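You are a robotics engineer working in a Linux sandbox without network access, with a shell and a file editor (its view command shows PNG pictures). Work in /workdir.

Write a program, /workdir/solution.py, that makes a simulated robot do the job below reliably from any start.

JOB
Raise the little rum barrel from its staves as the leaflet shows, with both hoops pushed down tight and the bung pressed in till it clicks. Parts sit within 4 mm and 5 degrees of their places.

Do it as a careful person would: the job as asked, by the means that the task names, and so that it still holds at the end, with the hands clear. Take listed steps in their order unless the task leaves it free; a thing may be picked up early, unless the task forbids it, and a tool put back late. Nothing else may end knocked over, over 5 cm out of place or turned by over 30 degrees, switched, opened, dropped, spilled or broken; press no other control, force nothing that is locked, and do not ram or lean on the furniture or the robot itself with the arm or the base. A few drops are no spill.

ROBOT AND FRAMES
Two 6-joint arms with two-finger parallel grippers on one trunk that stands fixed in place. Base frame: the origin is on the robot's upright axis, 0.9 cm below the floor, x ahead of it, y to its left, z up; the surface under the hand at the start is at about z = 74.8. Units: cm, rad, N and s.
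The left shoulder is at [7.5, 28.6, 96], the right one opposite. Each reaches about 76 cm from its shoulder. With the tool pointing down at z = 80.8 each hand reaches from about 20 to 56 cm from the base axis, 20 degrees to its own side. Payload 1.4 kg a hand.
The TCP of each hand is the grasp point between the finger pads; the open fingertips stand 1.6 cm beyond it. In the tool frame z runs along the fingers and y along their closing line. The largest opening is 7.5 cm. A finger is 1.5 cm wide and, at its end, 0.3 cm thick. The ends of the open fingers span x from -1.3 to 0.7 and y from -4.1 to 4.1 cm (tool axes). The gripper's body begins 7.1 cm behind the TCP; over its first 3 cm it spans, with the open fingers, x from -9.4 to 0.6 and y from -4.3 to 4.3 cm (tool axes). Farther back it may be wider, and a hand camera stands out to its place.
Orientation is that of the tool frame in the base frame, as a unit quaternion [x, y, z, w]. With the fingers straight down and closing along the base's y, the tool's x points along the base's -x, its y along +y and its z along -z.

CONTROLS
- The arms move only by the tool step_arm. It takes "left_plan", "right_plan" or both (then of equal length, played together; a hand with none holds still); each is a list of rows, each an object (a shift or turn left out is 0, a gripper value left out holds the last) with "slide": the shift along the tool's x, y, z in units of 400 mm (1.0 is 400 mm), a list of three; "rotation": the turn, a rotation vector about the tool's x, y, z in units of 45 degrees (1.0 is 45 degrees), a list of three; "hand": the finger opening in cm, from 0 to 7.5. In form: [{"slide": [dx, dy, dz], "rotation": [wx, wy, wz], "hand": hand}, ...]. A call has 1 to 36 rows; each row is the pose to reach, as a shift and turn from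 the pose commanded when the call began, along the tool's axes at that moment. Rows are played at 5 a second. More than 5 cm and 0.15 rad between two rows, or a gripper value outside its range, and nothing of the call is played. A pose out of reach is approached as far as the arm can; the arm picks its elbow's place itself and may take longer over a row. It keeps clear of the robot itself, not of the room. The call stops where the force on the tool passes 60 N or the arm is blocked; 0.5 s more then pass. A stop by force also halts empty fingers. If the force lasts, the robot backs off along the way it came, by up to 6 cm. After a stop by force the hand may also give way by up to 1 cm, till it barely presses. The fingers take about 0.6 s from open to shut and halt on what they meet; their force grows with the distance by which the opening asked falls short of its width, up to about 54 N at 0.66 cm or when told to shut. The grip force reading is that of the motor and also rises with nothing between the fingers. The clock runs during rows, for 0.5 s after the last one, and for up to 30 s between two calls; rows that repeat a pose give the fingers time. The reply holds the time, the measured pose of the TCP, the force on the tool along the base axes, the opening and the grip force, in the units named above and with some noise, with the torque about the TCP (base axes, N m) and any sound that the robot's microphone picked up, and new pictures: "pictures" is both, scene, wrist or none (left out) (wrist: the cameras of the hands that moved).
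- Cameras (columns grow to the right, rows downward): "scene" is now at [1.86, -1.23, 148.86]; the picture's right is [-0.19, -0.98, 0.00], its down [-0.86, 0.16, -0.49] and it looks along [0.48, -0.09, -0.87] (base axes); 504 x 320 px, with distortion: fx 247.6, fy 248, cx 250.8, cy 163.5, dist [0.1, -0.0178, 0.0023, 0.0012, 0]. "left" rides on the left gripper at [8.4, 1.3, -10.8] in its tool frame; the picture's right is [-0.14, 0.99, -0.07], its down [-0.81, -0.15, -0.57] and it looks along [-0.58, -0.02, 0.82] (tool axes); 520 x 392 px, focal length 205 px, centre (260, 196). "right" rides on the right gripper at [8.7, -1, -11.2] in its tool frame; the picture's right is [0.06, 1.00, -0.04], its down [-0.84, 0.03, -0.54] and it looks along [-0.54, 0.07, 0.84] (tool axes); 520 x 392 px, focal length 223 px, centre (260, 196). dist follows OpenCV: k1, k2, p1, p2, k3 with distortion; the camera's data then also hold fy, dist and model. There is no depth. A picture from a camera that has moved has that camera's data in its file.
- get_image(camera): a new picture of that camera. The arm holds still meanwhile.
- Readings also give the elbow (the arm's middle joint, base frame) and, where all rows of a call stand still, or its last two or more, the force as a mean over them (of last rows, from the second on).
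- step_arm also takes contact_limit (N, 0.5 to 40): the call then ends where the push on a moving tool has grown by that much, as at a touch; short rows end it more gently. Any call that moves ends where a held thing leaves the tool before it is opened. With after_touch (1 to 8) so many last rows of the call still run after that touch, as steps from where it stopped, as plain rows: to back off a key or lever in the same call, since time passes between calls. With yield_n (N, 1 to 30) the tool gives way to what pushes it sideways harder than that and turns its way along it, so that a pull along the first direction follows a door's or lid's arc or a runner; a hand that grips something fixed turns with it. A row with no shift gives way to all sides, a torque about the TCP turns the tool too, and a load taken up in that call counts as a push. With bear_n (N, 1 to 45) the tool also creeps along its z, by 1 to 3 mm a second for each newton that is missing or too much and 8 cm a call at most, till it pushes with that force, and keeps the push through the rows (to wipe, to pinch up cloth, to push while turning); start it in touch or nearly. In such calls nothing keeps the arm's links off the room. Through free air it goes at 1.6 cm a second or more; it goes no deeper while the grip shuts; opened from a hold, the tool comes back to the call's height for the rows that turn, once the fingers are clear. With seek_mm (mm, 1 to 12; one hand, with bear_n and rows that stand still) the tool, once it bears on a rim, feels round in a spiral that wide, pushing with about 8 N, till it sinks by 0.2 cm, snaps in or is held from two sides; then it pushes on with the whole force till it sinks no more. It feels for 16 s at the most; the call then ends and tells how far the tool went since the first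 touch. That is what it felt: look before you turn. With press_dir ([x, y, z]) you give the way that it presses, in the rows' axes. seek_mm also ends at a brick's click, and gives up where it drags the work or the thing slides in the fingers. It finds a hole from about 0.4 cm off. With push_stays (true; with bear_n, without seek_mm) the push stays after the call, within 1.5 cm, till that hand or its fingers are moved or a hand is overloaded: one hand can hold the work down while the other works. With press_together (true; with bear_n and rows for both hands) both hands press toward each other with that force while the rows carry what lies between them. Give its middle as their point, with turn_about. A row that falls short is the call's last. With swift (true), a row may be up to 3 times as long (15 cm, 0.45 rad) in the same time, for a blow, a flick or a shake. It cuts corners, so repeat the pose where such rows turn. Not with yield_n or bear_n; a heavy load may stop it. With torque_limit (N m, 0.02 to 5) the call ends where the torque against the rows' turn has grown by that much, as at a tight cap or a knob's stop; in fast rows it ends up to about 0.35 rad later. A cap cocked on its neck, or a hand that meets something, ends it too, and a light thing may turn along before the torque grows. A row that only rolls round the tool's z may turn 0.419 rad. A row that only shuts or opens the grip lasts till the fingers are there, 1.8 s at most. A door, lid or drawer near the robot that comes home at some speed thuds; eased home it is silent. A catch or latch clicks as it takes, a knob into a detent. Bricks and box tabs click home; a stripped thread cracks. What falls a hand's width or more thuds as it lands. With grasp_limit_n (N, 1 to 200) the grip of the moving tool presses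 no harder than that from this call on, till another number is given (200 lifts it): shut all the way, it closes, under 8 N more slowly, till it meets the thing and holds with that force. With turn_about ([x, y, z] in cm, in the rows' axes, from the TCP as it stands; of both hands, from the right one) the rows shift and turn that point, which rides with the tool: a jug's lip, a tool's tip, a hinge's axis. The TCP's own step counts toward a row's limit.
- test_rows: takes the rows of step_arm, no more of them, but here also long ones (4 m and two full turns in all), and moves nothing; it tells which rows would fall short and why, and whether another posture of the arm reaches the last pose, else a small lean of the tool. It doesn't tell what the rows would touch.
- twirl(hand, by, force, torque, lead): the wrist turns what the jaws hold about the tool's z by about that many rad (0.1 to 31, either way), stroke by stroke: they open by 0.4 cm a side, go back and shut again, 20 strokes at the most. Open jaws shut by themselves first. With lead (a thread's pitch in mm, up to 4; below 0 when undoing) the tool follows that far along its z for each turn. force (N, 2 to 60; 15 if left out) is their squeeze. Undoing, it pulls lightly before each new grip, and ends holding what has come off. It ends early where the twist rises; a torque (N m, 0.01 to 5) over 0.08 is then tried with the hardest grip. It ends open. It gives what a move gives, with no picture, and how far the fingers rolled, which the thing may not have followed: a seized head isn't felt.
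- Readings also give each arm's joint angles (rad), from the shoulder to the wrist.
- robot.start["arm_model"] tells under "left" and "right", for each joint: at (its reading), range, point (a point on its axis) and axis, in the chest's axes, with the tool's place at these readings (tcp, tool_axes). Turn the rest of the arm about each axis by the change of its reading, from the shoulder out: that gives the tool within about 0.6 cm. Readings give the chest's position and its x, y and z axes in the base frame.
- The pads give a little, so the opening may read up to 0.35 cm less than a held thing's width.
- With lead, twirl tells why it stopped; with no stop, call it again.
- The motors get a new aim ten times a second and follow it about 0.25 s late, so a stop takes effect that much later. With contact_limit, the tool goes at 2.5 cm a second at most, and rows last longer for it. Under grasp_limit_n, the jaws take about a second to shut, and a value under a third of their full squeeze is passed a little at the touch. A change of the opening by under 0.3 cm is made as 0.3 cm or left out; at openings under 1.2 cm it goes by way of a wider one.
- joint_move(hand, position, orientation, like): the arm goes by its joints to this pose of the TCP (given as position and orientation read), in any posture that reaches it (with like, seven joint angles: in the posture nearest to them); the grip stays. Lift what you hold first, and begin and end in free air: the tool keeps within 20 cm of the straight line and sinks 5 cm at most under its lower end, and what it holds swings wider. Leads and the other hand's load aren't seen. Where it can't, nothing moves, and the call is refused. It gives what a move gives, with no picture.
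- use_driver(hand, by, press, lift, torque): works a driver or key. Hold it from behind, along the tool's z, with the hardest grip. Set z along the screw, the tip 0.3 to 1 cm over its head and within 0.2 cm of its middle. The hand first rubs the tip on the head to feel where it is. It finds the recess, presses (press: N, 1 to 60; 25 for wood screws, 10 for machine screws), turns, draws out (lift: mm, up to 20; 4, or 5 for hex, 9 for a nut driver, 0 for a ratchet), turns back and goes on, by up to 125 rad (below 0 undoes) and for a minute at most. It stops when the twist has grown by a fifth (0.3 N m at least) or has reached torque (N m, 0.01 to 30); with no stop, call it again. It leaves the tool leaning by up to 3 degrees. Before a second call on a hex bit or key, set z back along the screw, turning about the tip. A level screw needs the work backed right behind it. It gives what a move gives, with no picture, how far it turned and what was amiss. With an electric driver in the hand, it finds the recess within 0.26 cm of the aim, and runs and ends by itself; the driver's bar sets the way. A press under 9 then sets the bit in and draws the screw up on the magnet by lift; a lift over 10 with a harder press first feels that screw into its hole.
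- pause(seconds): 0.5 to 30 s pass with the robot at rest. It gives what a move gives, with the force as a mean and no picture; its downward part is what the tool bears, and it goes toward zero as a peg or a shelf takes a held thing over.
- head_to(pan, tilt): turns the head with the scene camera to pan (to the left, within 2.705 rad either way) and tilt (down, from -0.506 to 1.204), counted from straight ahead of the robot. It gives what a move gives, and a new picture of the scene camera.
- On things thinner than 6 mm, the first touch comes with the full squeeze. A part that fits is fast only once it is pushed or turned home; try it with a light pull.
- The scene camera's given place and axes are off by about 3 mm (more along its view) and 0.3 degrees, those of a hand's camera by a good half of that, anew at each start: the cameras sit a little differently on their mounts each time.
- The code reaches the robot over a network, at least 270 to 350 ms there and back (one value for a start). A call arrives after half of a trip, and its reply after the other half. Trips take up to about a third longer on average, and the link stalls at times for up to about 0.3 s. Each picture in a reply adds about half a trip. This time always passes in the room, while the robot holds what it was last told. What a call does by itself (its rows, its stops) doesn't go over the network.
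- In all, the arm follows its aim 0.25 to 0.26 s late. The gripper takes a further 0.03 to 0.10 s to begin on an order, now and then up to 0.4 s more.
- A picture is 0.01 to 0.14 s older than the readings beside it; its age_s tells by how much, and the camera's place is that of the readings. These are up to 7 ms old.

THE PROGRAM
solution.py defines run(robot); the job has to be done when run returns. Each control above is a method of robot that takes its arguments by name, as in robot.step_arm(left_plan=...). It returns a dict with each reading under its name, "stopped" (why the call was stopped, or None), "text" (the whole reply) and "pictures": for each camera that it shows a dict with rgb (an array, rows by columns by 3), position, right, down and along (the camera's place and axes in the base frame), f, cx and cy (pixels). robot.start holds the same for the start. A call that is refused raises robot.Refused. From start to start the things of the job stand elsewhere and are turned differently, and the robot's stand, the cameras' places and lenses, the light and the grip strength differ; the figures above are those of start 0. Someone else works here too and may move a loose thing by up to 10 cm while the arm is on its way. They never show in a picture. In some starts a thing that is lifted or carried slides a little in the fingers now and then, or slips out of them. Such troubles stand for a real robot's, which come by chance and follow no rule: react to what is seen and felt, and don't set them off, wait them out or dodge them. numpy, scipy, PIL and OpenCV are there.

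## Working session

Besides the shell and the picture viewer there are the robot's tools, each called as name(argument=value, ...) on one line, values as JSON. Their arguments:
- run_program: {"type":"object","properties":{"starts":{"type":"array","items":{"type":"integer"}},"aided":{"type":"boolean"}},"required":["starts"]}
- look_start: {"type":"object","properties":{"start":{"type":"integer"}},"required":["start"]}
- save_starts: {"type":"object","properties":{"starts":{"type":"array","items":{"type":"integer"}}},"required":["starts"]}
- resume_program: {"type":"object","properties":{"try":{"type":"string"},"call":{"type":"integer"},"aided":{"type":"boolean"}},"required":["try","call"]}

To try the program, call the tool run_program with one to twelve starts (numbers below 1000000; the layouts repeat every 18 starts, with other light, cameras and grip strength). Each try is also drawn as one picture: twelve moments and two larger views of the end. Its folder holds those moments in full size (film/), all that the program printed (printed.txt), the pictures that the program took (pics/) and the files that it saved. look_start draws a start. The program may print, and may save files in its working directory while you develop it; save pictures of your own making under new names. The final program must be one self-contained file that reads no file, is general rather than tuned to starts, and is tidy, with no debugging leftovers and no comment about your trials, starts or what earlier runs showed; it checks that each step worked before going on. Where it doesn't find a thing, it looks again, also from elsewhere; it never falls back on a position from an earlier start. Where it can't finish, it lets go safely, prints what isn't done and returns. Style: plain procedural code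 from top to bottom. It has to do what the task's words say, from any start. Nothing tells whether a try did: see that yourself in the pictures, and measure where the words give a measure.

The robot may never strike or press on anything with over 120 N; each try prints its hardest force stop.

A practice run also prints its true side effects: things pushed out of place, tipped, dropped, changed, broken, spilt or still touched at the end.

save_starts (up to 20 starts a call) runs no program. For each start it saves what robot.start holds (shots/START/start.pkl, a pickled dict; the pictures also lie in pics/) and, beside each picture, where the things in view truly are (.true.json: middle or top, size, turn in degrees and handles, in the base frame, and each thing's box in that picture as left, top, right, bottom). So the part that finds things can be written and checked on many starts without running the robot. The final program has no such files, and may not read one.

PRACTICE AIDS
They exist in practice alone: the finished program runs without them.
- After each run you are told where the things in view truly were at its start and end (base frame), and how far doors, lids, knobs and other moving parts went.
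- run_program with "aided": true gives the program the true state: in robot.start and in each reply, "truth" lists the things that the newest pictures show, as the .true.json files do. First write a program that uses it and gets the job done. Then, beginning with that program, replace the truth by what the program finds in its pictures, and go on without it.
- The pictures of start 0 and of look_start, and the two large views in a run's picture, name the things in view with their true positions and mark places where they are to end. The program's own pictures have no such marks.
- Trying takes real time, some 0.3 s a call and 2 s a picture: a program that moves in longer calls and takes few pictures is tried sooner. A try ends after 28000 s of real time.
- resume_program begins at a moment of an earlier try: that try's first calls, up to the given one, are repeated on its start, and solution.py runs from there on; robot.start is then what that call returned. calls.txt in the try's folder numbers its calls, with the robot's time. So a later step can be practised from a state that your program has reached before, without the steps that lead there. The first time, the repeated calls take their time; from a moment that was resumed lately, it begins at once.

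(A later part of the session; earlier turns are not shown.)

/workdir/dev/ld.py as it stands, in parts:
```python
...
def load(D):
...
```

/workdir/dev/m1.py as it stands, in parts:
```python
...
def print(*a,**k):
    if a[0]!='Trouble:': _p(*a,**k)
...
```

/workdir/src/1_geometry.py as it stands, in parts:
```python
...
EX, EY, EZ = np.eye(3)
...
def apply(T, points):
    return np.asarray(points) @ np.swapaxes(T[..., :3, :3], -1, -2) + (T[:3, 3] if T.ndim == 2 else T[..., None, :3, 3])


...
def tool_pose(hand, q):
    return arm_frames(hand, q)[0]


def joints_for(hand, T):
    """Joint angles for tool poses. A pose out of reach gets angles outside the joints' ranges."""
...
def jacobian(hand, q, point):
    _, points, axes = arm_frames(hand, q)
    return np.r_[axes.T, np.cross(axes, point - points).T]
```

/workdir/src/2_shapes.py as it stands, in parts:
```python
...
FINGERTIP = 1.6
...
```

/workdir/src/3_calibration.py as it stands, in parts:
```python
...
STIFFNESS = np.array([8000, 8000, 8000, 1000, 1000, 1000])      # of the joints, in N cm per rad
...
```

```bash
cd /workdir; python3 dev/lk.py 41_58 3 3.0 1451l-:90,20,260,180 1451r-:250,40,470,200 1478l-:130,0,340,170 1512l-:160,0,360,160 1512r-:320,40,520,220 1546r-:320,40,520,220
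```

```text
(no output)
```

View /workdir/pics/m.png

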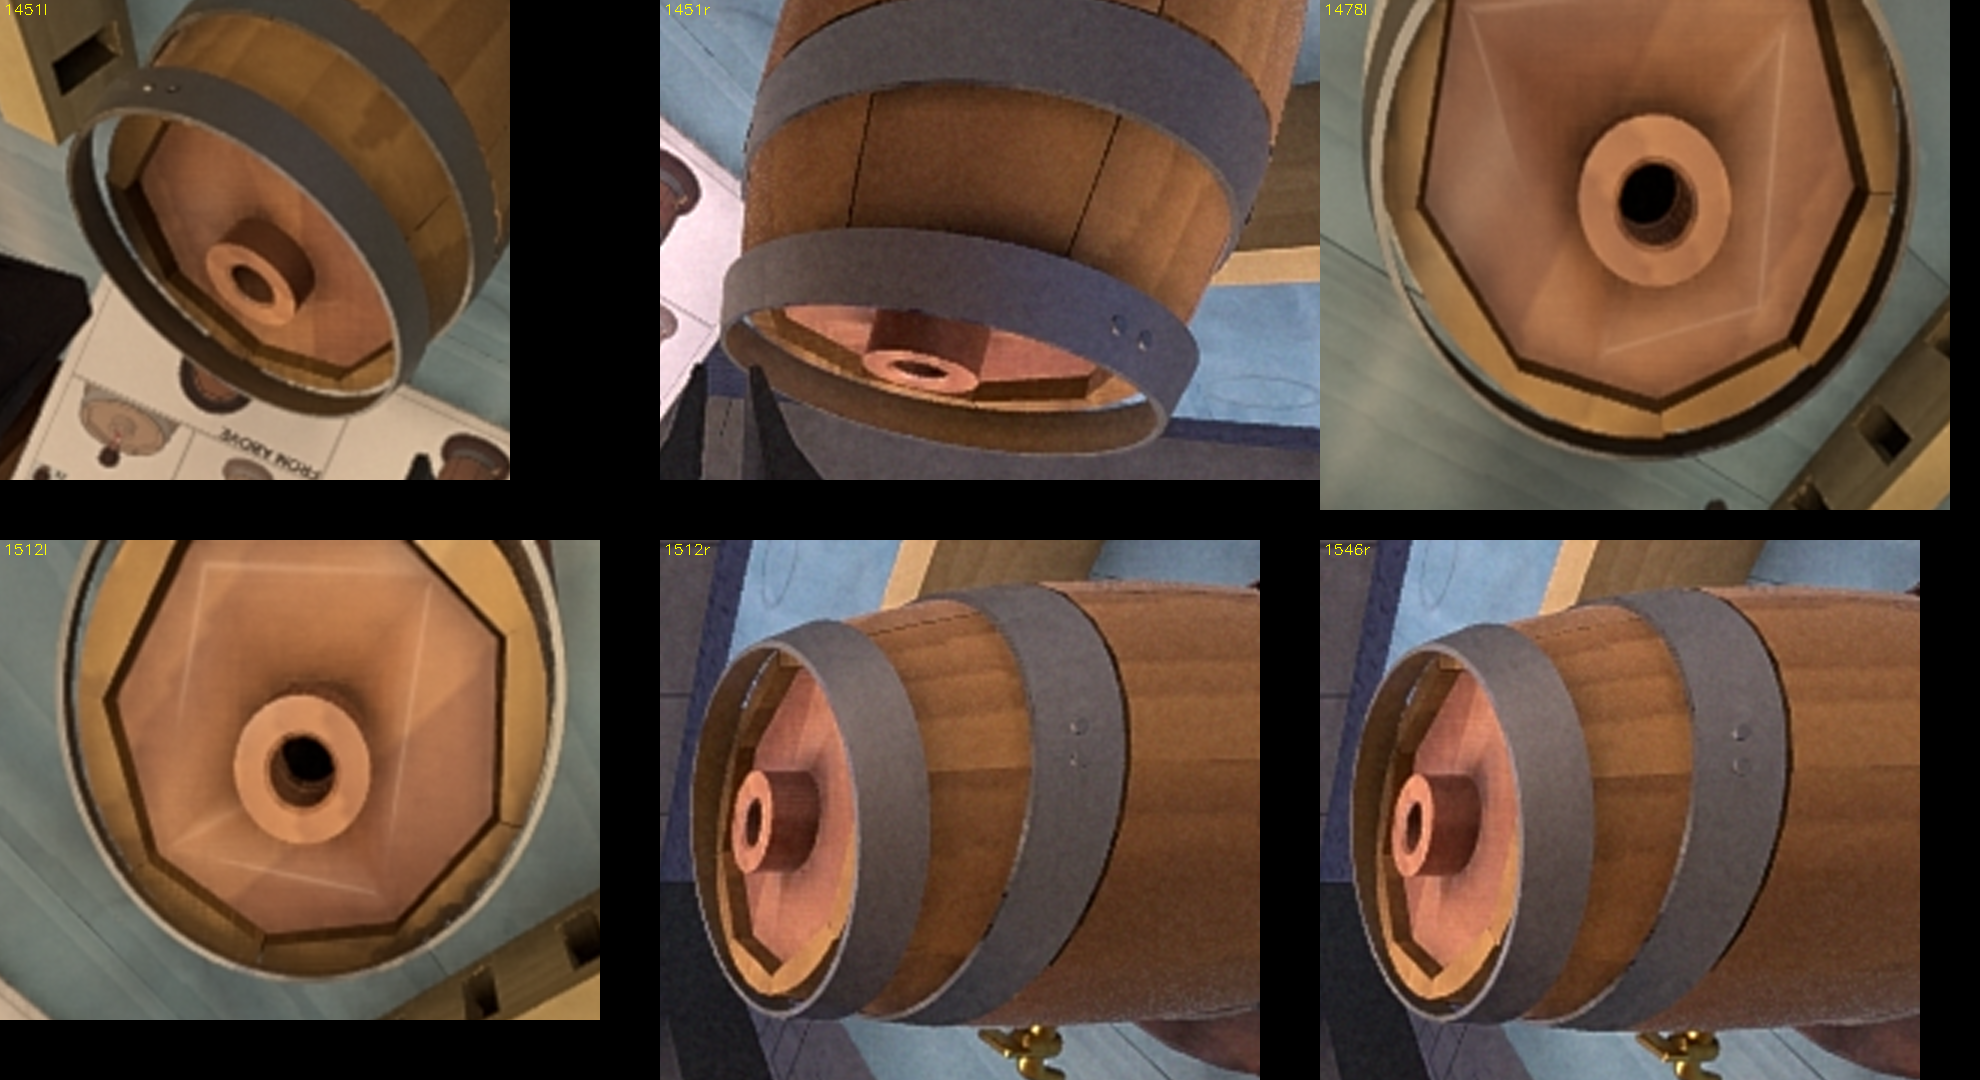

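```bash
cd /workdir && cat > dev/tips.py <<'EOF'
import sys,re,glob,numpy as np
kind=sys.argv[1]; N=int(sys.argv[2])
for run in sys.argv[3:]:
  for D in sorted(glob.glob('/workdir/runs/%s*'%run)):
    try: L=open(D+'/log.txt').read().split('\n')
    except: continue
    out=[];on=False
    for l in L:
        if ' press ' in l:
            on=kind in l
            if on: out.append([])
        if on and ' tip ' in l: out[-1].append(l.split()[2]+':'+l.split()[4])
        if 'off seat '+kind in l: last=[float(x) for x in re.findall(r'-?\d+\.\d*',l.split(kind)[1])]
        if on and 'SNAP pressed' in l: out[-1].append('=> %.2f@%.0f off %.2f'%(last[0],np.hypot(*last[3:5]),np.hypot(*last[1:3])))
    for o in out[:N]: print(D.split('/')[-1][1:],' '.join(o))
EOF
python3 dev/tips.py "small hoop" 2 040 041 | cut -c1-220; python3 dev/tips.py "wide hoop" 1 040 041 | cut -c1-220
```

```text
40_start42 2:0.86 4:0.58 6:0.22 9:0.24 13:0.27 19:0.36 25:-0.10 => 0.28@6 off 0.14
40_start42 2:0.32 4:0.13 6:0.10 9:0.08 13:0.15 19:0.23 25:-0.00 => -0.05@0 off 0.04
40_start43 2:0.80 4:0.48 6:0.20 9:0.10 13:0.12 19:0.19 25:-0.26 => 0.65@8 off 0.04
40_start43 2:0.88 4:0.60 6:0.15 9:0.11 13:0.13 19:0.17 25:0.09 => 0.05@2 off 0.04
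40_start47 2:0.95 4:0.99 6:0.93 9:0.94 13:0.22 19:0.15 25:-0.33 => 0.34@7 off 0.12
40_start47 2:1.01 4:1.02 6:0.89 9:0.90 13:0.44 19:0.43 25:0.04 => -0.06@2 off 0.08
40_start49 2:1.17 4:1.16 6:1.17 9:0.97 13:0.97 19:0.30 25:0.05 => 0.18@4 off 0.08
40_start49 2:0.54 4:0.43 6:0.23 9:0.19 13:0.13 19:0.08 25:-0.07 => -0.21@3 off 0.05
41_start55 2:0.84 4:0.87 6:0.45 9:0.13 13:-0.00 19:-0.21 25:-0.68 => 0.34@7 off 0.10
41_start55 2:0.79 4:0.50 6:0.16 9:-0.02 13:-0.10 19:-0.08 25:-0.36 => -0.03@1 off 0.22
41_start57 2:0.96 4:0.81 6:0.16 9:0.13 13:0.15 19:0.24 25:-0.10 => 0.27@4 off 0.13
41_start57 2:0.70 4:0.40 6:0.02 9:-0.05 13:-0.12 19:-0.21 25:-0.63 => -0.11@1 off 0.08
41_start58 2:1.07 4:0.89 6:0.81 9:0.61 13:0.21 19:0.24 25:0.02 => 0.64@9 off 0.31
41_start58 2:1.54 4:1.57 6:1.58 9:1.58 13:1.61 19:1.65 25:1.44 => 0.67@8 off 0.27
41_start59 2:1.17 4:0.95 6:0.89 9:0.80 13:0.29 19:0.24 25:-0.26 => 0.42@6 off 0.15
41_start59 2:0.82 4:0.75 6:0.65 9:0.53 13:0.29 19:0.02 25:-0.31 => 0.21@5 off 0.11
41_start62 2:1.12 4:1.01 6:0.84 9:0.22 13:0.20 19:0.24 25:0.14 => 0.31@5 off 0.11
41_start62 2:0.85 4:0.84 6:0.78 9:0.23 13:0.22 19:0.26 25:-0.22 => -0.13@3 off 0.13
41_start63 2:1.01 4:1.00 6:1.01 9:0.88 13:0.72 19:0.22 25:0.03 => 0.43@5 off 0.21
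41_start63 2:0.95 4:0.98 6:0.99 9:0.94 13:0.12 19:0.07 25:-0.11 => -0.02@1 off 0.03
41_start69 2:0.67 4:0.30 6:0.21 9:0.22 13:0.31 19:0.30 25:-0.09 => 0.03@1 off 0.11
41_start69 2:0.01 4:0.06 6:0.09 9:0.12 13:0.21 19:0.31 25:-0.03 => -0.00@0 off 0.04
41_start70 2:0.86 4:0.58 6:0.27 9:0.15 13:0.16 19:0.23 25:-0.07 => 0.01@1 off 0.06
41_start70 2:-0.06 4:-0.02 6:-0.03 9:0.02 13:0.01 19:0.09 25:-0.04 => -0.22@4 off 0.08
41_start71 2:1.06 4:1.10 6:1.01 9:0.68 13:0.26 19:0.24 25:-0.25 => 0.31@5 off 0.09
41_start71 2:0.67 4:0.62 6:0.35 9:0.10 13:0.13 19:0.14 25:-0.27 => -0.11@1 off 0.04
40_start42 2:3.29 4:3.27 6:3.28 9:3.33 13:3.35 19:3.40 25:3.09 => 1.58@9 off 0.39
40_start43 2:3.16 4:2.39 6:1.34 9:0.09 13:-0.10 19:-0.09 25:-0.28 => 0.87@9 off 0.14
40_start47 2:3.69 4:3.74 6:3.77 9:3.80 13:2.23 19:1.03 25:0.54 => 2.15@15 off 0.29
40_start49 2:2.46 4:2.46 6:2.49 9:1.26 13:0.32 19:-0.08 25:-0.30 => 0.77@8 off 0.25
41_start55 2:3.58 4:3.44 6:3.47 9:3.42 13:0.72 19:0.07 25:-0.50 => 0.70@6 off 0.23
41_start57 2:2.97 4:2.99 6:2.99 9:2.98 13:3.00 19:3.03 25:2.78 => 1.94@4 off 0.16
41_start58 2:3.29 4:2.76 6:2.26 9:0.51 13:0.08 19:0.04 25:-0.29 => 0.90@10 off 0.16
41_start59 2:3.58 4:3.54 6:3.39 9:3.35 13:3.35 19:3.27 25:3.09
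41_start62 2:3.37 4:3.42 6:3.20 9:3.22 13:3.24 19:3.27 25:2.88 => 1.08@4 off 0.44
41_start63 2:3.38 4:3.37 6:3.39 9:3.37 13:3.34 19:3.41 25:3.26 => 1.41@12 off 0.63
41_start69 2:2.58 4:2.10 6:0.67 9:0.08 13:0.08 19:0.13 25:-0.34 => 0.42@4 off 0.20
41_start70 2:3.29 4:3.31 6:3.29 9:3.30 13:3.28 19:3.36 25:3.22 => 1.54@6 off 0.57
41_start71 2:4.13 4:4.12 6:4.09 9:4.09 13:1.98 19:0.56 25:0.17 => 0.98@11 off 0.49
```

```bash
cd /workdir && a=$(grep -m1 'SNAP step bung' runs/041_start71/log.txt | cut -d' ' -f1); awk -v a=$a '$1>=a' runs/041_start71/log.txt | grep -v 'real' | awk '/SNAP over|steer/{f=1} f' | sed -E 's/ +/ /g' | cut -c1-170 | sed -n '22,120p'
```

```text
1758 . l [38.11 9.08 94.51] op 0.00 F [2 1 1] e [ 0 2 -5 7 7 1]
1761 look lr *bung 68/44 oak 67/82 oak 70/77 smal 83/306 head 79/113
1763 inspect 41 0.69 0.69 [-0. 0.01 0. -0.01 -0.01 0.01]
1763 look lr *bung 70/45 oak 66/82 oak 69/77 smal 85/303 head 78/113
1763 study
1764 . r [39.12 -4.37 98.36] op 2.62 F [4 3 1] e [-1 4 -9 10 -2 0]
1766 look lr *bung 39/47 oak 66/82 oak 67/72 smal 85/295 head 79/107
1766 steer right miss 0.19 [-0.07 0.16 -0.02] [0.88 0.26 0.14] [0. 0. 0.]
1767 . r [39.21 -4.43 97.56] op 2.62 F [1 0 0] e [-1 -2 2 -3 -2 -3]
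1769 look lr *bung 70/47 oak 66/81 oak 66/72 smal 88/284 head 79/90
1769 steer right miss 0.12 [ 0.07 -0.06 0.06] [ 0.38 -0.13 0.28] [0. 0. 0.]
1770 . r [39.04 -4.45 97.46] op 2.62 F [-3 -4 -2] e [2 0 2 4 5 0]
1772 look lr *bung 64/46 oak 67/83 oak 67/71 smal 88/286 head 75/86
1772 steer right miss 0.18 [-0.09 -0.1 -0.08] [-0.68 -0.04 0.04] [0. 0. 0.]
1773 . r [39.06 -4.18 97.51] op 2.62 F [-2 -1 -2] e [-1 -1 3 -6 -2 -2]
1775 look lr *bung 66/45 oak 68/83 oak 68/73 smal 90/284 head 74/91
1775 steer right miss 0.18 [ 0. 0.16 -0.02] [-0.13 -0.17 0.51] [ 0.01 -0.02 -0. ]
1776 . r [39.11 -4.33 97.22] op 2.62 F [1 2 2] e [ 0 0 -4 4 -2 1]
1778 look lr *bung 53/39 oak 67/84 oak 67/75 smal 89/282 head 59/86
1778 steer right miss 0.12 [0.02 0.07 0.06] [-0.04 -0.57 0.34] [ 0.01 -0.02 -0. ]
1779 . r [39.04 -4.37 97.01] op 2.62 F [-4 -2 1] e [-1 5 -3 6 -7 -1]
1781 look lr *bung 59/31 oak 66/83 oak 66/79 smal 89/278 head 57/82
1781 off seat bung 1.15 [0.09 0.23] [-0.18 -0.24] 0.59
1781 off seat bung 1.15 [0.09 0.23] [-0.18 -0.24] 0.59
1782 . r [39.01 -4.37 96.84] op 2.62 F [1 0 9] e [ 1 1 7 -4 0 -1]
1783 . r [38.96 -4.42 96.66] op 2.62 F [ 0 0 12] e [ 3 3 1 6 0 -1]
1784 . r [38.81 -4.44 96.11] op 2.62 F [ 1 0 14] e [ 2 3 14 -2 0 1]
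1785 . r [38.68 -4.57 95.7 ] op 2.62 F [-1 0 20] e [ 1 -2 13 6 -1 -1]
1787 . r [38.93 -4.43 96.11] op 3.32 F [2 0 1] e [ 2 -11 12 -5 3 -1]
1788 . r [37.53 -5.64 98.95] op 3.32 F [-1 1 -3] e [0 3 1 1 2 1]
1788 off seat bung 0.41 [0.01 0.17] [ 0.46 -0.21] 0.59
1790 inspect 27 0.68 0.68 [ 0. -0.01 0.01 0.03 0.04 0.09]
1790 look lr oak 62/90 oak 67/78 bung 66/76 smal 90/275 head 72/79
1790 press bung right [ 0.48 -0.88 0. ] [ 0.26 0.14 -0.96] 0.00
1791 . l [ 32.69 42.78 106.33] op 0.00 F [ 1 0 -1] e [ 3 -9 10 -6 2 3]
1793 . r [ 39.29 -4.18 100.77] op 0.00 F [-3 -2 -2] e [-2 1 4 -3 0 -8]
1795 . l [ 45.4 3.55 105.04] op 0.00 F [-7 1 -3] e [ 0 -2 4 -4 3 1]
1798 look lr bung 59/75 oak 79/37 head 65/86 smal 84/276 oak 38/68
1799 . r [39.3 -4.17 99.7 ] op 0.00 F [4 3 1] e [ 2 2 -4 5 0 2]
1801 look lr bung 59/71 oak 79/37 head 66/84 oak 35/66 smal 85/278
1801 steer right miss 0.10 [-0.06 0. 0.08] [0.24 0.01 0.22] [0. 0. 0.]
1802 . r [39.2 -4.1 98.56] op 0.00 F [3 1 2] e [ 0 -2 6 -5 -2 1]
1804 look lr bung 55/63 oak 80/38 head 66/82 oak 38/63 smal 86/274
1804 steer right miss 0.07 [ 0.01 -0.03 0.06] [-0.07 0.08 0.08] [0. 0. 0.]
1805 . r [39.36 -4.04 97.97] op 0.00 F [2 2 5] e [-1 -7 -1 -6 -1 2]
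1806 . r [39.29 -4.07 97.98] op 0.00 F [-2 -2 0] e [-1 2 -2 -1 -2 -2]
1806 tip 2 0.17 0.64
1807 . r [39.27 -4.07 97.96] op 0.00 F [0 0 4] e [-2 0 3 -6 -3 -2]
1807 tip 4 0.15 0.68
1808 . r [39.28 -4.08 97.9 ] op 0.00 F [-1 -1 4] e [ 2 2 1 -3 3 4]
1808 tip 6 0.16 0.68
1809 . r [39.2 -4.14 97.82] op 0.00 F [1 2 8] e [-2 -3 6 -5 -1 1]
1809 tip 9 0.15 0.68
1810 . r [39.15 -4.18 97.69] op 0.00 F [-3 -2 10] e [ 5 5 -3 8 1 0]
1810 tip 12 0.18 0.64
1811 . r [39.08 -4.23 97.53] op 0.00 F [ 1 1 17] e [-3 -4 10 -3 1 -2]
1811 tip 18 0.24 0.66
1812 . r [39.09 -4.21 96.81] op 0.00 F [-2 -1 21] e [ 1 17 0 9 0 0]
1812 tip 24 0.23 0.11
1813 . r [39.02 -4.21 96.56] op 0.00 F [-2 -1 24] e [ 3 -3 11 -3 2 1]
1814 . r [39.09 -4.17 96.47] op 0.00 F [-1 0 32] e [ 2 -3 17 -13 1 1]
1814 tip 30 0.17 -0.04
1815 . r [39.16 -4.09 96.32] op 0.00 F [-3 -3 36] e [ 2 -11 38 -40 -1 2]
1815 tip 36 0.07 -0.00
1816 . r [39.39 -3.89 96.16] op 0.00 F [-6 -5 42] e [ 1 -13 51 -69 -4 -2]
1816 tip 42 0.33 0.03
1817 . r [42.74 -2.12 92.5 ] op 0.00 F [-2 -3 39] e [ -2 75 122 -323 19 25]
1817 tip 48 4.27 -3.38
1819 . r [43.53 -2.06 97.86] op 0.00 F [-1 0 -2] e [-4 1 7 -7 -1 -4]
1819 off seat bung 0.52 [-0.02 0.16] [ 0.21 -0.56] 0.56
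1821 inspect 27 0.46 0.50 [-0.1 0.17 -0.01 -0.14 -0.01 0.05]
1821 look lr bung 38/81 oak 73/36 head 72/86 smal 86/253 oak 34/57
1821 TROUBLE the bung is not where it was thought to be 5 ['attempt', 'fit_bung', 'press', 'find_on_barrel', 'confirm']
1822 . l [ 32.71 42.83 106.4 ] op 0.00 F [3 0 2] e [-1 -1 -1 3 -2 -2]
1824 . r [ 32.7 -42.67 106.26] op 0.00 F [3 0 2] e [ 2 -6 12 -6 -3 0]
1826 . l [ 36.1 28.55 101.12] op 0.00 F [3 2 2] e [ 1 -4 -2 -1 4 0]
1829 . l [25.42 38.05 96.3 ] op 0.00 F [-2 -2 -1] e [-1 9 -1 3 1 2]
1832 . l [ 51.14 3.35 104.22] op 0.00 F [-6 7 -5] e [ 1 0 -1 10 4 1]
1835 . l [46.24 40.25 99.35] op 0.00 F [7 0 3] e [ 1 1 2 3 -1 0]
1838 . l [ 44.66 47.62 103.95] op 0.00 F [4 0 3] e [ 1 0 1 -1 -1 -1]
1841 . l [ 33.96 50.72 108.41] op 0.00 F [3 0 3] e [ 6 -1 -3 4 5 3]
1844 . l [25.23 1.54 98.55] op 0.00 F [ 0 1 -1] e [ 0 4 1 7 0 -1]
1847 . l [ 44.61 -1.55 101.79] op 0.00 F [-5 2 -2] e [4 0 1 5 9 5]
1850 . l [49.52 6.72 98.38] op 0.00 F [-9 3 -3] e [ 2 -7 16 -4 2 -1]
1853 . l [ 32.98 42.91 106.47] op 0.00 F [2 1 2] e [ 7 4 -5 -5 9 5]
1855 . r [ 35.37 -26.42 102.32] op 0.00 F [ 3 -3 2] e [ 2 -5 1 -3 4 1]
1858 . r [ 26.36 -37.16 96.51] op 0.00 F [-2 2 -2] e [-1 8 0 4 -1 0]
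1861 . r [ 50.4 -7.65 102.25] op 0.00 F [-6 -5 -4] e [ 1 -3 9 -3 0 2]
1864 . r [ 48.05 -35.28 100.58] op 0.00 F [-1 0 0] e [ 1 -4 13 2 0 1]
1867 . r [ 45.75 -45.94 102.03] op 0.00 F [ 4 -1 2] e [ 1 2 -1 3 -3 -3]
1870 . r [ 33.55 -48.79 106.05] op 0.00 F [ 3 -1 2] e [-1 -2 -4 3 -2 0]
1873 . r [26.91 -5.43 89.87] op 0.00 F [-1 -3 -1] e [ -61 -15 131 98 -53 -317]
1874 . r [29.59 0.97 94.06] op 0.00 F [-1 -3 -1] e [ 2 0 7 -2 5 0]
1877 . r [ 44.08 -20.35 100.59] op 0.00 F [-6 0 -3] e [ -14 -157 108 82 273 159]
1878 . r [ 47.67 -14.19 99.03] op 0.00 F [-6 -1 -2] e [-2 -6 13 -4 0 2]
1881 . r [50.98 0.44 95.38] op 0.00 F [-2 0 -1] e [ 16 -20 14 -66 53 -33]
1882 . r [49.9 0.12 94.68] op 0.00 F [2 2 1] e [ 0 -3 4 -7 0 -2]
1885 . r [ 32.65 -42.99 106.38] op 0.00 F [4 0 3] e [ 0 -4 5 -4 7 2]
1886 study
```

```bash
cd /workdir && for d in runs/04[01]_start*; do a=$(grep -m1 'SNAP bung in' $d/log.txt | cut -d' ' -f1); [ -z "$a" ] && continue; echo "== $d $(grep -m1 'SNAP bung in' $d/log.txt | sed 's/.*size//')"; awk -v a=$a '$1>=a' $d/log.txt | grep -E 'off seat|tip |lick|TROUBLE|press' | sed -E 's/ +/ /g; s/^([0-9]+) \. .*(lick).*/\1 CLICK/; s/^[0-9]+ off seat bung ([^ ]+) .*/r=\1/; s/^[0-9]+ tip ([0-9]+) [^ ]+ /\1:/; s/^[0-9]+ press bung ([a-z]+) \[[^]]*\]/PRESS \1/' | uniq | head -36 | tr '\n' ' ' | cut -c1-600; echo; done; grep -n 'clicked' src/*.py
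```

```text
== runs/040_start42  1.021
r=1.16 r=0.44 PRESS left [ 0.19 -0.23 -0.96] 0.00 2:0.50 4:0.52 6:0.50 9:0.54 12:0.54 18:0.28 r=0.42 r=0.16 

== runs/040_start43  0.954
r=1.10 r=0.20 PRESS right [ 0.14 0.05 -0.99] 0.00 2:0.32 4:0.34 6:0.39 9:0.40 12:0.23 r=0.22 r=0.03 

== runs/040_start47  0.994
r=1.03 r=0.18 PRESS left [ 0.24 -0.18 -0.95] 0.00 2:0.33 4:0.34 6:0.34 9:0.38 12:0.22 r=0.20 r=-0.01 

== runs/040_start49  0.980
r=1.11 r=0.37 PRESS right [ 0.13 0.08 -0.99] 0.00 2:0.56 4:0.56 6:0.58 9:0.59 12:0.59 18:0.46 24:-0.03 r=0.40 r=0.05 

== runs/041_start55  1.053
r=1.20 r=0.42 PRESS right [ 0.28 0.11 -0.95] 0.00 2:0.48 4:0.47 6:0.43 9:0.50 12:0.40 18:0.34 24:0.17 30:-0.67 r=0.45 r=0.01 

== runs/041_start57  0.995
r=1.14 r=0.48 PRESS left [ 0.09 -0.13 -0.99] 0.00 2:0.59 4:0.62 6:0.65 9:0.67 12:0.68 18:0.69 24:0.45 30:0.20 36:0.18 42:0.28 48:0.41 r=0.54 PRESS left [ 0.18 -0.24 -0.95] 0.00 2:0.48 4:0.50 6:0.51 9:0.52 12:0.58 18:0.63 24:0.29 30:0.13 36:0.18 42:0.29 48:0.42 r=0.47 1345 TROUBLE the bung did not click home 2 ['attempt', 'fit_bung'] r=0.49 PRESS left [ 0.09 -0.13 -0.99] 0.00 2:0.55 4:0.58 6:0.55 9:0.64 12:0.63 

== runs/041_start59  1.047
r=1.15 r=0.40 PRESS right [ 0.22 0.19 -0.96] 0.00 2:0.51 4:0.52 6:0.53 9:0.58 12:0.53 18:0.56 24:-0.00 30:-0.12 36:-0.38 r=0.49 r=0.01 

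== runs/041_start63  0.986
r=1.15 r=0.33 PRESS left [ 0.15 -0.03 -0.99] 0.00 2:0.53 4:0.52 6:0.57 9:0.55 12:0.56 18:0.58 24:0.09 r=0.43 r=0.07 

== runs/041_start69  0.992
r=1.12 r=0.37 PRESS left [ 0.25 -0.16 -0.95] 0.00 2:0.51 4:0.55 6:0.57 9:0.55 12:0.57 18:0.50 24:-0.00 30:-0.03 36:-0.35 r=0.45 r=-0.00 

== runs/041_start70  0.993
r=1.16 r=0.58 PRESS right [ 0.2 0.22 -0.96] 0.00 2:0.62 4:0.66 6:0.63 9:0.65 12:0.64 18:0.61 24:0.30 30:-0.05 36:-0.39 r=0.55 r=0.11 

== runs/041_start71  1.087
r=1.15 r=0.41 PRESS right [ 0.26 0.14 -0.96] 0.00 2:0.64 4:0.68 6:0.68 9:0.68 12:0.64 18:0.66 24:0.11 30:-0.04 36:-0.00 42:0.03 48:-3.38 r=0.52 1821 TROUBLE the bung is not where it was thought to be 5 ['attempt', 'fit_bung', 'press', 'find_on_barrel', 'confirm'] 1886 TROUBLE no bung was found 2 ['attempt', 'recover'] 1950 TROUBLE no bung was found 2 ['attempt', 'recover'] 2010 TROUBLE no bung was found 2 ['attempt', 'recover'] 2070 TROUBLE no bung was found 2 ['attempt', 'recover'] 2131 TROUBLE no bung was found 2 ['attempt', 'recover'] 2191 TROUBLE no bung was found 2 ['attempt', 'recover'] 

src/3_calibration.py:37:    w = {"robot": robot, "things": things, "size": 1.0, "arms": {}, "grips": {}, "gathered": 0, "clicked": False, "dice": np.random.default_rng(0),
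src/3_calibration.py:55:    w["clicked"] |= bool(re.search("heard.*(snap|click)", reply["text"]))
src/9_job.py:348:        if short < -0.7 or w["clicked"] and thing["kind"] == "bung":
src/9_job.py:430:    w["clicked"] = False
src/9_job.py:440:        if not w["clicked"]:
src/9_job.py:450:    while not w["clicked"] or off_seat(w, thing)[0] > 0.45:
```

```bash
cd /workdir && a=$(grep -m1 'SNAP bung in' runs/041_start57/log.txt | cut -d' ' -f1); awk -v a=$a '$1>=a' runs/041_start57/log.txt | grep -B1 -E 'tip (24|30|36|42|48)|press bung|TROUBLE' | grep -v '^--' | sed -E 's/ +/ /g' | cut -c1-200; grep -h -o 'heard.*' runs/041_start*/log.txt | sort | uniq -c | sort -rn | head
```

```text
1282 look lr oak 67/99 bung 79/75 oak 66/106 foot 87/221 smal 84/272
1282 press bung left [-0.82 -0.58 -0. ] [ 0.09 -0.13 -0.99] 0.00
1304 . l [39.78 3.04 96.1 ] op 0.00 F [ 0 1 24] e [ 4 8 0 28 1 5]
1304 tip 24 0.67 0.45
1305 . l [39.67 3.11 95.67] op 0.00 F [ 1 -2 28] e [ 0 0 12 21 -1 -1]
1305 tip 30 0.80 0.20
1307 . l [39.68 3.06 95.47] op 0.00 F [-1 0 37] e [ 0 -3 8 23 -1 3]
1307 tip 36 0.77 0.18
1308 . l [39.74 3.05 95.38] op 0.00 F [-3 2 44] e [ 2 -7 18 10 3 5]
1308 tip 42 0.71 0.28
1309 . l [39.86 2.98 95.34] op 0.00 F [-4 2 48] e [ 3 -11 28 -6 9 7]
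1309 tip 48 0.55 0.41
1313 look lr bung 73/78 head 80/83 smal 84/310 wide 77/158 oak 60/61
1313 press bung left [0.8 0.59 0. ] [ 0.18 -0.24 -0.95] 0.00
1336 . l [39.72 3.33 95.88] op 0.00 F [-2 1 23] e [ 0 4 8 13 10 -3]
1336 tip 24 0.66 0.29
1337 . l [39.65 3.38 95.54] op 0.00 F [ 0 0 28] e [ 2 -4 12 12 11 -3]
1337 tip 30 0.73 0.13
1339 . l [39.63 3.23 95.41] op 0.00 F [-1 3 38] e [-2 -2 4 17 2 -3]
1339 tip 36 0.64 0.18
1340 . l [39.72 3.03 95.34] op 0.00 F [-4 7 44] e [ -9 -3 14 -1 -20 -4]
1340 tip 42 0.48 0.29
1341 . l [39.83 2.94 95.29] op 0.00 F [-4 7 46] e [-15 0 19 -12 -37 -2]
1341 tip 48 0.35 0.42
1345 look lr bung 79/77 smal 86/294 head 69/87 wide 79/146 oak 69/73
1345 TROUBLE the bung did not click home 2 ['attempt', 'fit_bung']
1349 off seat bung 0.49 [0.21 0.02] [-3.93 0.34] 0.80
1349 press bung left [-0.82 -0.58 -0. ] [ 0.09 -0.13 -0.99] 0.00
1369 . l [39.86 3.04 96.18] op 0.00 F [ 0 0 22] e [ 1 -4 15 8 -6 2]
1369 tip 24 0.55 0.55
1370 . l [39.8 3.04 95.72] op 0.00 F [ 0 0 30] e [ 1 5 6 19 -9 1]
1370 tip 30 0.62 0.26
1372 . l [39.78 3.06 95.5 ] op 0.00 F [ 0 -1 39] e [ 1 -9 18 7 -8 2]
1372 tip 36 0.62 0.22
1373 . l [39.87 2.99 95.41] op 0.00 F [-3 1 44] e [ 2 -14 30 -9 -4 1]
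1373 tip 42 0.49 0.32
1374 . l [39.96 2.89 95.34] op 0.00 F [-4 1 48] e [ 7 -18 43 -28 7 3]
1374 tip 48 0.35 0.43
1378 look lr bung 75/80 head 80/83 smal 85/309 wide 80/155 oak 64/61
1378 press bung left [0.81 0.59 0. ] [ 0.18 -0.24 -0.95] 0.00
1401 . l [39.67 3.09 95.79] op 0.00 F [-2 2 22] e [ 4 5 13 7 7 -4]
1401 tip 24 0.54 0.21
1402 . l [39.63 3.13 95.56] op 0.00 F [-2 2 28] e [ 0 -4 9 13 8 -4]
1402 tip 30 0.58 0.16
1404 . l [39.85 2.91 95.07] op 0.00 F [ 0 1 36] e [-1 2 16 -7 1 -2] heard: snap
1404 tip 36 0.30 -0.16
      5 heard: snap
      1 heard: thud, thud, thud
      1 heard: snap stops so far: 2
```

```bash
cd /workdir && sed -n 1,130p src/3_calibration.py
```

```text
# ---------------------------------------------------------------- where the arms truly are

LAG = np.array([4, 12, 9, 8, 8, 6]) / 1000        # how far friction keeps each joint short of its command
STIFFNESS = np.array([8000, 8000, 8000, 1000, 1000, 1000])      # of the joints, in N cm per rad
PLAY = np.array([1.5, 2, 2, 3, 3, 3]) / 1000      # spread of each joint about the arm's error model
# The error model's terms, their usual values and their spread: per joint an offset, a gain, sag, backlash under
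# gravity, backlash by the way it last moved and its play at this moment; then the turn and shift of the arm's root,
# and those of the camera on its bracket.
USUAL_ERRORS = np.ravel([[0, 7, 0, 0, 0, 0], [0, 4, 1, 2, 0, 0], [0, 3, 3, 12, 20, 0], [0, 0, 0, 2, 1, 0], [-2.7] + [-0.3] * 5,
                         [0] * 6, [0, -16, 0, 0, 0, 0], [0] * 6]) / 1000
ERROR_SPREAD = np.r_[0.01, 0.01, 0.012, 0.05, 0.04, 0.05, [0.003] * 6, [0.005] * 6, [0.002] * 6, 0.001, [0.0005] * 5, PLAY,
                     0.006, 0.008, 0.002, [0.3] * 3, [0.004] * 3, [0.12] * 3]
PLAY_TERMS = np.arange(30, 36)
ARM_TERMS = {"left": np.arange(0, 48), "right": np.arange(48, 96)}      # places in the world's covariance
SIZE_TERM = 96
HAND_LENGTH = 23.5        # the readings make up for what the wrist's offset does over this length,
MOST_MADE_UP = 0.155      # as far as that takes no more than this of any joint
ROUGH_TABLE = 74.8
AREA = np.array([[8.0, -75.0], [88.0, 75.0]])     # where things are looked for


def read_pose(reply, hand):
    return pose(Rotation.from_quat(reply[hand + "_orientation"]).as_matrix(), reply[hand + "_position"])


def read_camera(picture):
    left, _, right = np.linalg.svd(np.c_[picture["right"], picture["down"], picture["along"]])
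    return pose(left @ right, picture["position"])


def new_world(robot):
    """All that the program believes about the arms and the things, with one covariance over all of it."""
    things = [{"kind": kind, "T": None, "terms": SIZE_TERM + 1 + 6 * number + np.arange(6), "seat": None, "sought": 0,
               "missed": [], "ends": 0, "tap": np.zeros(2)} for number, kind in enumerate(KINDS)]
    w = {"robot": robot, "things": things, "size": 1.0, "arms": {}, "grips": {}, "gathered": 0, "clicked": False, "dice": np.random.default_rng(0),
         "doubt": np.diag(np.r_[ERROR_SPREAD, ERROR_SPREAD, 0.008, np.ones(6 * len(things))] ** 2)}
    for hand in HANDS:
        T = read_pose(robot.start, hand)
        w["arms"][hand] = {"command": T, "adrift": True, "read": joints_for(hand, T), "way": np.zeros(6), "held": None,
                           "mount": inverse(T) @ read_camera(robot.start["pictures"][hand]),
                           "errors": USUAL_ERRORS.copy(), "push": np.zeros(3), "trim": np.zeros(3)}
    note_readings(w, robot.start)
    return w


def forget(w, terms, spread, kept=0.0):
    w["doubt"][terms] *= kept
    w["doubt"][:, terms] *= kept
    w["doubt"][terms, terms] += np.square(spread)


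def note_readings(w, reply):
    w["clicked"] |= bool(re.search("heard.*(snap|click)", reply["text"]))
    for hand, arm in w["arms"].items():
        if hand + "_opening" in reply:
            q, arm["opening"] = joints_for(hand, read_pose(reply, hand)), max(reply[hand + "_opening"], 0.0)
        elif hand in reply["pictures"]:
            q = joints_for(hand, read_camera(reply["pictures"][hand]) @ inverse(arm["mount"]))
        else:
            continue
        kept = np.exp(-norm(q - arm["read"]) / 0.5 - min(norm(q - arm["read"]) / 0.1, 0.15))
        forget(w, ARM_TERMS[hand][PLAY_TERMS], PLAY * np.sqrt(1.02 - kept ** 2), kept)
        arm["errors"][PLAY_TERMS] *= kept
        arm["way"] = np.clip(arm["way"] + (q - arm["read"]) / 0.003, -1, 1)
        arm["read"] = q
    carry_along(w)


def carry_along(w):
    for hand, arm in w["arms"].items():
        if arm["held"]:
            arm["held"]["T"] = tool(w, hand) @ arm["grip"]


def root_shift(w, hand):
    errors = w["arms"][hand]["errors"]
    return errors[-9:-6] + HAND_LENGTH * errors[3] * EX


def error_terms(w, hand, q, way):
    """The matrix that gives the joints' errors in this posture from the terms of the error model."""
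    T, points, axes = arm_frames(hand, q)
    weights = [(1, 15.0, (points[1] + points[2]) / 2), (2, 10.0, (points[2] + points[3]) / 2),
               (3, 4.5, (points[3] + points[4]) / 2 - 2 * SIDE[hand] * axes[4]),
               (4, 4.0, points[4] + 2 * T[:3, 2]), (5, 6.0, apply(T, [-3.5, 0, -9]))]
    torque = sum((np.arange(6) <= link) * dot(np.cross(centre - points, -weight * EZ), axes)
                 for link, weight, centre in weights) / 100
    rigid = np.linalg.inv(np.r_[axes.T, np.cross(axes, points[0] - points).T])
    rigid[:, 3:] /= max(1, abs(rigid[:, 3:] @ root_shift(w, hand)).max() / MOST_MADE_UP)
    return np.hstack([np.eye(6) + HAND_LENGTH * rigid * (np.arange(6) == 3), np.diag(q - [0.4, 0.4, 1.4, 1.0, 1.57, 0]),
                      np.diag(torque / [1, 6, 4, 1.5, 1.5, 1]), np.diag(np.tanh(torque / 0.05)), np.diag(way), np.eye(6),
                      rigid, np.zeros((6, 6))])


def joint_errors(w, hand, q, way=None):
    """What has to be added to the joint readings q."""
    arm = w["arms"][hand]
    return error_terms(w, hand, q, arm["way"] if way is None else way) @ arm["errors"]


def joints(w, hand):
    return w["arms"][hand]["read"] + joint_errors(w, hand, w["arms"][hand]["read"])


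def tool(w, hand):
    return tool_pose(hand, joints(w, hand))


def mount(w, hand):
    return nudged(w["arms"][hand]["mount"], w["arms"][hand]["errors"][-6:])


def camera_slopes(w, view):
    """How a view's camera pose changes with the arm's error terms, and with its joints."""
    hand = view["hand"]
    T = view["T"] @ inverse(mount(w, hand))
    by_joints = jacobian(hand, joints_for(hand, T), view["T"][:3, 3])
    by_errors = by_joints @ view["terms"]
    by_errors[:, -6:] = np.kron(np.eye(2), T[:3, :3])
    return by_errors, by_joints


def plan_view(view, image, height, cell):
    """The image as it would look from straight above if all that it shows lay at this height."""
    camera = np.array([[view["f"], 0, view["centre"][0]], [0, view["f"], view["centre"][1]], [0, 0, 1]])
    to_table = np.array([[0, cell, AREA[0, 0]], [cell, 0, AREA[0, 1]], [0, 0, height], [0, 0, 1]])
    warp = camera @ inverse(view["T"])[:3] @ to_table
    rows, columns = ((AREA[1] - AREA[0]) / cell).astype(int)
```

```bash
cd /workdir && cat > dev/pr.py <<'EOF'
exec(open('/workdir/dev/ld.py').read())
def moves(D):
    out=[]
    with open(D+'/moves.pkl','rb') as f:
        while True:
            try: out.append(pickle.load(f))
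            except EOFError: return out
if __name__=='__main__':
  for D,a,b in (('041_start71',1809,1817),('041_start57',1302,1309),('041_start57',1334,1341)):
    for m in moves('/workdir/runs/'+D):
        if a<=m['n']<=b:
            h=m['hand'];q=m['read'];T=tool_pose(h,q);J=jacobian(h,q,apply(T,FINGERTIP*EZ))[3:]
            C=J@np.diag(1/STIFFNESS)@J.T
            print(m['n'],q,'lead',joints_for(h,m['cmd'])-q,'arm',-J[2],'C ez',C@-EZ*10,'F for dz',np.linalg.solve(C,-EZ)/-np.linalg.solve(C,-EZ)[2],m['F'])
EOF
python3 dev/pr.py | sed -E 's/ +/ /g'; grep -h 'blocked' runs/0[34]*/log.txt | grep ' \. ' | sed -E 's/ +/ /g' | cut -c1-260 | head
```

```text
1809 [0.59 0.26 1.58 0.95 1.58 1.64] lead [-0. 0.04 0.04 0.08 0.03 -0.02] arm [-0. 41.13 34.45 9.24 3.96 -1.53] C ez [-2.29 -2.38 -4.63] F for dz [ 0.32 0.42 -1. ] [1.1, 1.8, 7.7]
1810 [0.59 0.26 1.57 0.96 1.58 1.64] lead [-0. 0.06 0.05 0.09 0.05 -0.02] arm [-0. 41.05 34.18 8.97 3.95 -1.49] C ez [-2.24 -2.37 -4.55] F for dz [ 0.31 0.41 -1. ] [-3.4, -2.3, 9.8]
1811 [0.59 0.25 1.59 0.94 1.58 1.64] lead [ 0. 0.08 0.07 0.13 0.06 -0.02] arm [-0. 40.96 34.34 9.13 3.94 -1.52] C ez [-2.29 -2.39 -4.58] F for dz [ 0.31 0.41 -1. ] [0.8, 0.6, 16.7]
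1812 [0.59 0.28 1.59 0.95 1.58 1.64] lead [-0. 0.12 0.09 0.17 0.09 -0.02] arm [-0. 40.96 33.77 8.58 4. -1.42] C ez [-2.23 -2.37 -4.44] F for dz [ 0.3 0.4 -1. ] [-1.9, -1.0, 20.6]
1813 [0.59 0.26 1.63 0.91 1.58 1.64] lead [-0. 0.13 0.11 0.21 0.1 -0.04] arm [-0. 40.95 34.25 9.09 3.93 -1.51] C ez [-2.34 -2.45 -4.57] F for dz [ 0.32 0.42 -1. ] [-1.9, -1.4, 24.3]
1814 [0.59 0.26 1.63 0.9 1.58 1.64] lead [-0. 0.13 0.11 0.22 0.1 -0.04] arm [-0. 41.03 34.35 9.2 3.93 -1.53] C ez [-2.38 -2.46 -4.6 ] F for dz [ 0.32 0.42 -1. ] [-0.9, 0.3, 31.8]
1815 [0.59 0.25 1.65 0.87 1.58 1.64] lead [-0. 0.14 0.09 0.25 0.11 -0.04] arm [-0. 41.15 34.67 9.55 3.95 -1.58] C ez [-2.45 -2.51 -4.71] F for dz [ 0.34 0.44 -1. ] [-3.1, -2.9, 35.9]
1816 [0.59 0.25 1.67 0.84 1.58 1.64] lead [ 0. 0.14 0.07 0.28 0.11 -0.03] arm [-0. 41.47 35.03 9.93 3.97 -1.65] C ez [-2.53 -2.57 -4.85] F for dz [ 0.35 0.45 -1. ] [-5.7, -4.7, 42.1]
1817 [0.59 0.33 1.74 0.59 1.6 1.67] lead [ 0. 0.05 0. 0.53 0.09 -0.06] arm [-0. 45.34 36.69 12.32 3.42 -2.04] C ez [-3.29 -2.94 -5.93] F for dz [ 0.49 0.53 -1. ] [-2.3, -2.8, 39.2]
1302 [ 0.77 0.46 1.32 1.2 1.55 -1.75] lead [-0. 0.07 0.04 0.04 -0.04 0.01] arm [-0. 41.79 30.09 4.88 -3.91 0.7 ] C ez [-2.07 1.01 -3.71] F for dz [ 0.32 -0.11 -1. ] [-2.5, 2.6, 10.7]
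1303 [ 0.77 0.45 1.34 1.19 1.55 -1.75] lead [-0. 0.09 0.07 0.07 -0.06 0.01] arm [-0. 41.59 30.1 4.88 -3.91 0.7 ] C ez [-2.09 1.02 -3.69] F for dz [ 0.32 -0.11 -1. ] [0.3, -0.5, 18.1]
1304 [ 0.77 0.46 1.33 1.21 1.55 -1.75] lead [-0. 0.13 0.08 0.08 -0.09 0.01] arm [-0. 41.34 29.53 4.31 -3.99 0.61] C ez [-2. 0.94 -3.57] F for dz [ 0.31 -0.1 -1. ] [-0.2, 1.1, 24.2]
1305 [ 0.77 0.45 1.36 1.18 1.55 -1.75] lead [-0. 0.15 0.11 0.12 -0.11 0.02] arm [-0. 41.23 29.65 4.42 -3.94 0.63] C ez [-2.05 1. -3.58] F for dz [ 0.31 -0.1 -1. ] [1.4, -1.8, 27.5]
1306 [ 0.77 0.45 1.37 1.17 1.55 -1.75] lead [ 0. 0.17 0.13 0.12 -0.12 0.02] arm [-0. 41.23 29.68 4.46 -3.93 0.64] C ez [-2.06 1.02 -3.58] F for dz [ 0.32 -0.11 -1. ] [-1.0, 0.4, 33.0]
1307 [ 0.77 0.45 1.38 1.17 1.55 -1.75] lead [ 0. 0.18 0.12 0.13 -0.12 0.02] arm [-0. 41.27 29.74 4.52 -3.94 0.65] C ez [-2.08 1.03 -3.6 ] F for dz [ 0.32 -0.11 -1. ] [-1.0, -0.3, 37.2]
1308 [ 0.77 0.45 1.39 1.16 1.56 -1.75] lead [-0. 0.18 0.11 0.14 -0.12 0.02] arm [-0. 41.33 29.89 4.67 -4.01 0.67] C ez [-2.12 1.06 -3.63] F for dz [ 0.33 -0.11 -1. ] [-2.8, 2.1, 43.5]
1309 [ 0.78 0.44 1.4 1.14 1.56 -1.74] lead [-0. 0.18 0.1 0.15 -0.13 0.02] arm [-0. 41.47 30.13 4.91 -4.12 0.71] C ez [-2.18 1.1 -3.7 ] F for dz [ 0.34 -0.12 -1. ] [-4.0, 1.7, 47.5]
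1334 [0.54 0.41 1.43 1.01 1.47 1.19] lead [ 0. 0.07 0.04 0.05 0.06 -0.01] arm [-0. 41.53 31. 5.78 5.67 -1.35] C ez [-1.54 2.11 -4.03] F for dz [ 0.2 -0.38 -1. ] [-2.6, 2.2, 10.6]
1335 [0.54 0.41 1.43 1. 1.47 1.2 ] lead [-0. 0.1 0.07 0.08 0.09 -0.02] arm [-0. 41.44 30.93 5.72 5.63 -1.34] C ez [-1.54 2.11 -4. ] F for dz [ 0.19 -0.37 -1. ] [2.1, -1.1, 19.2]
1336 [0.54 0.42 1.44 1.01 1.47 1.19] lead [-0. 0.12 0.09 0.11 0.12 -0.02] arm [-0. 41.14 30.48 5.29 5.63 -1.27] C ez [-1.48 2.07 -3.89] F for dz [ 0.18 -0.36 -1. ] [-1.8, 1.2, 22.9]
1337 [0.54 0.41 1.47 0.98 1.47 1.19] lead [-0. 0.15 0.11 0.14 0.16 -0.03] arm [-0. 41.09 30.61 5.43 5.61 -1.29] C ez [-1.54 2.11 -3.91] F for dz [ 0.19 -0.37 -1. ] [0.1, -0.2, 27.5]
1338 [0.54 0.41 1.47 0.99 1.48 1.19] lead [-0. 0.17 0.12 0.13 0.16 -0.03] arm [-0. 41.09 30.58 5.41 5.58 -1.28] C ez [-1.53 2.11 -3.9 ] F for dz [ 0.19 -0.37 -1. ] [-1.5, 1.0, 30.4]
1339 [0.54 0.41 1.47 0.98 1.46 1.19] lead [ 0. 0.17 0.11 0.14 0.17 -0.03] arm [-0. 41.15 30.6 5.44 5.76 -1.3 ] C ez [-1.53 2.13 -3.93] F for dz [ 0.19 -0.38 -1. ] [-1.4, 3.0, 38.4]
1340 [0.53 0.41 1.48 0.96 1.44 1.19] lead [ 0.01 0.17 0.1 0.15 0.19 -0.03] arm [-0. 41.29 30.75 5.61 6.11 -1.37] C ez [-1.54 2.18 -4.02] F for dz [ 0.19 -0.39 -1. ] [-3.6, 6.9, 44.4]
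1341 [0.53 0.41 1.49 0.95 1.43 1.2 ] lead [ 0.01 0.17 0.1 0.17 0.21 -0.03] arm [-0. 41.41 30.81 5.68 6.4 -1.41] C ez [-1.54 2.21 -4.08] F for dz [ 0.19 -0.41 -1. ] [-4.1, 7.2, 46.3]
1262 . l [41.02 -1.41 96.46] op 0.00 F [0 1 6] e [ -3 -12 -20 19 -11 2] stops so far: 1 stopped in row 6 (left hand): the arm was blocked (hand on something outside); the commanded pose is now the measured one
1234 . r [41.42 -1.92 95.07] op 2.40 F [0 0 3] e [ 2 -20 -3 1 6 4] stops so far: 1 stopped in row 6 (right hand): the arm was blocked (hand on something outside); the commanded pose is now the measured one
772 . r [ 23.36 -17.92 82.34] op 7.02 F [-3 -1 -1] e [-96 -6 -54 40 5 50] stops so far: 1 stopped in row 32 (right hand): the arm was blocked (arm near the robot's body); the commanded pose is now the measured one
1163 . r [ 23.53 -11.12 81.72] op 7.05 F [ 0 0 -1] e [-60 -2 -27 34 10 27] stops so far: 2 stopped in row 33 (right hand): the arm was blocked (arm near the robot's body); the commanded pose is now the measured one
```

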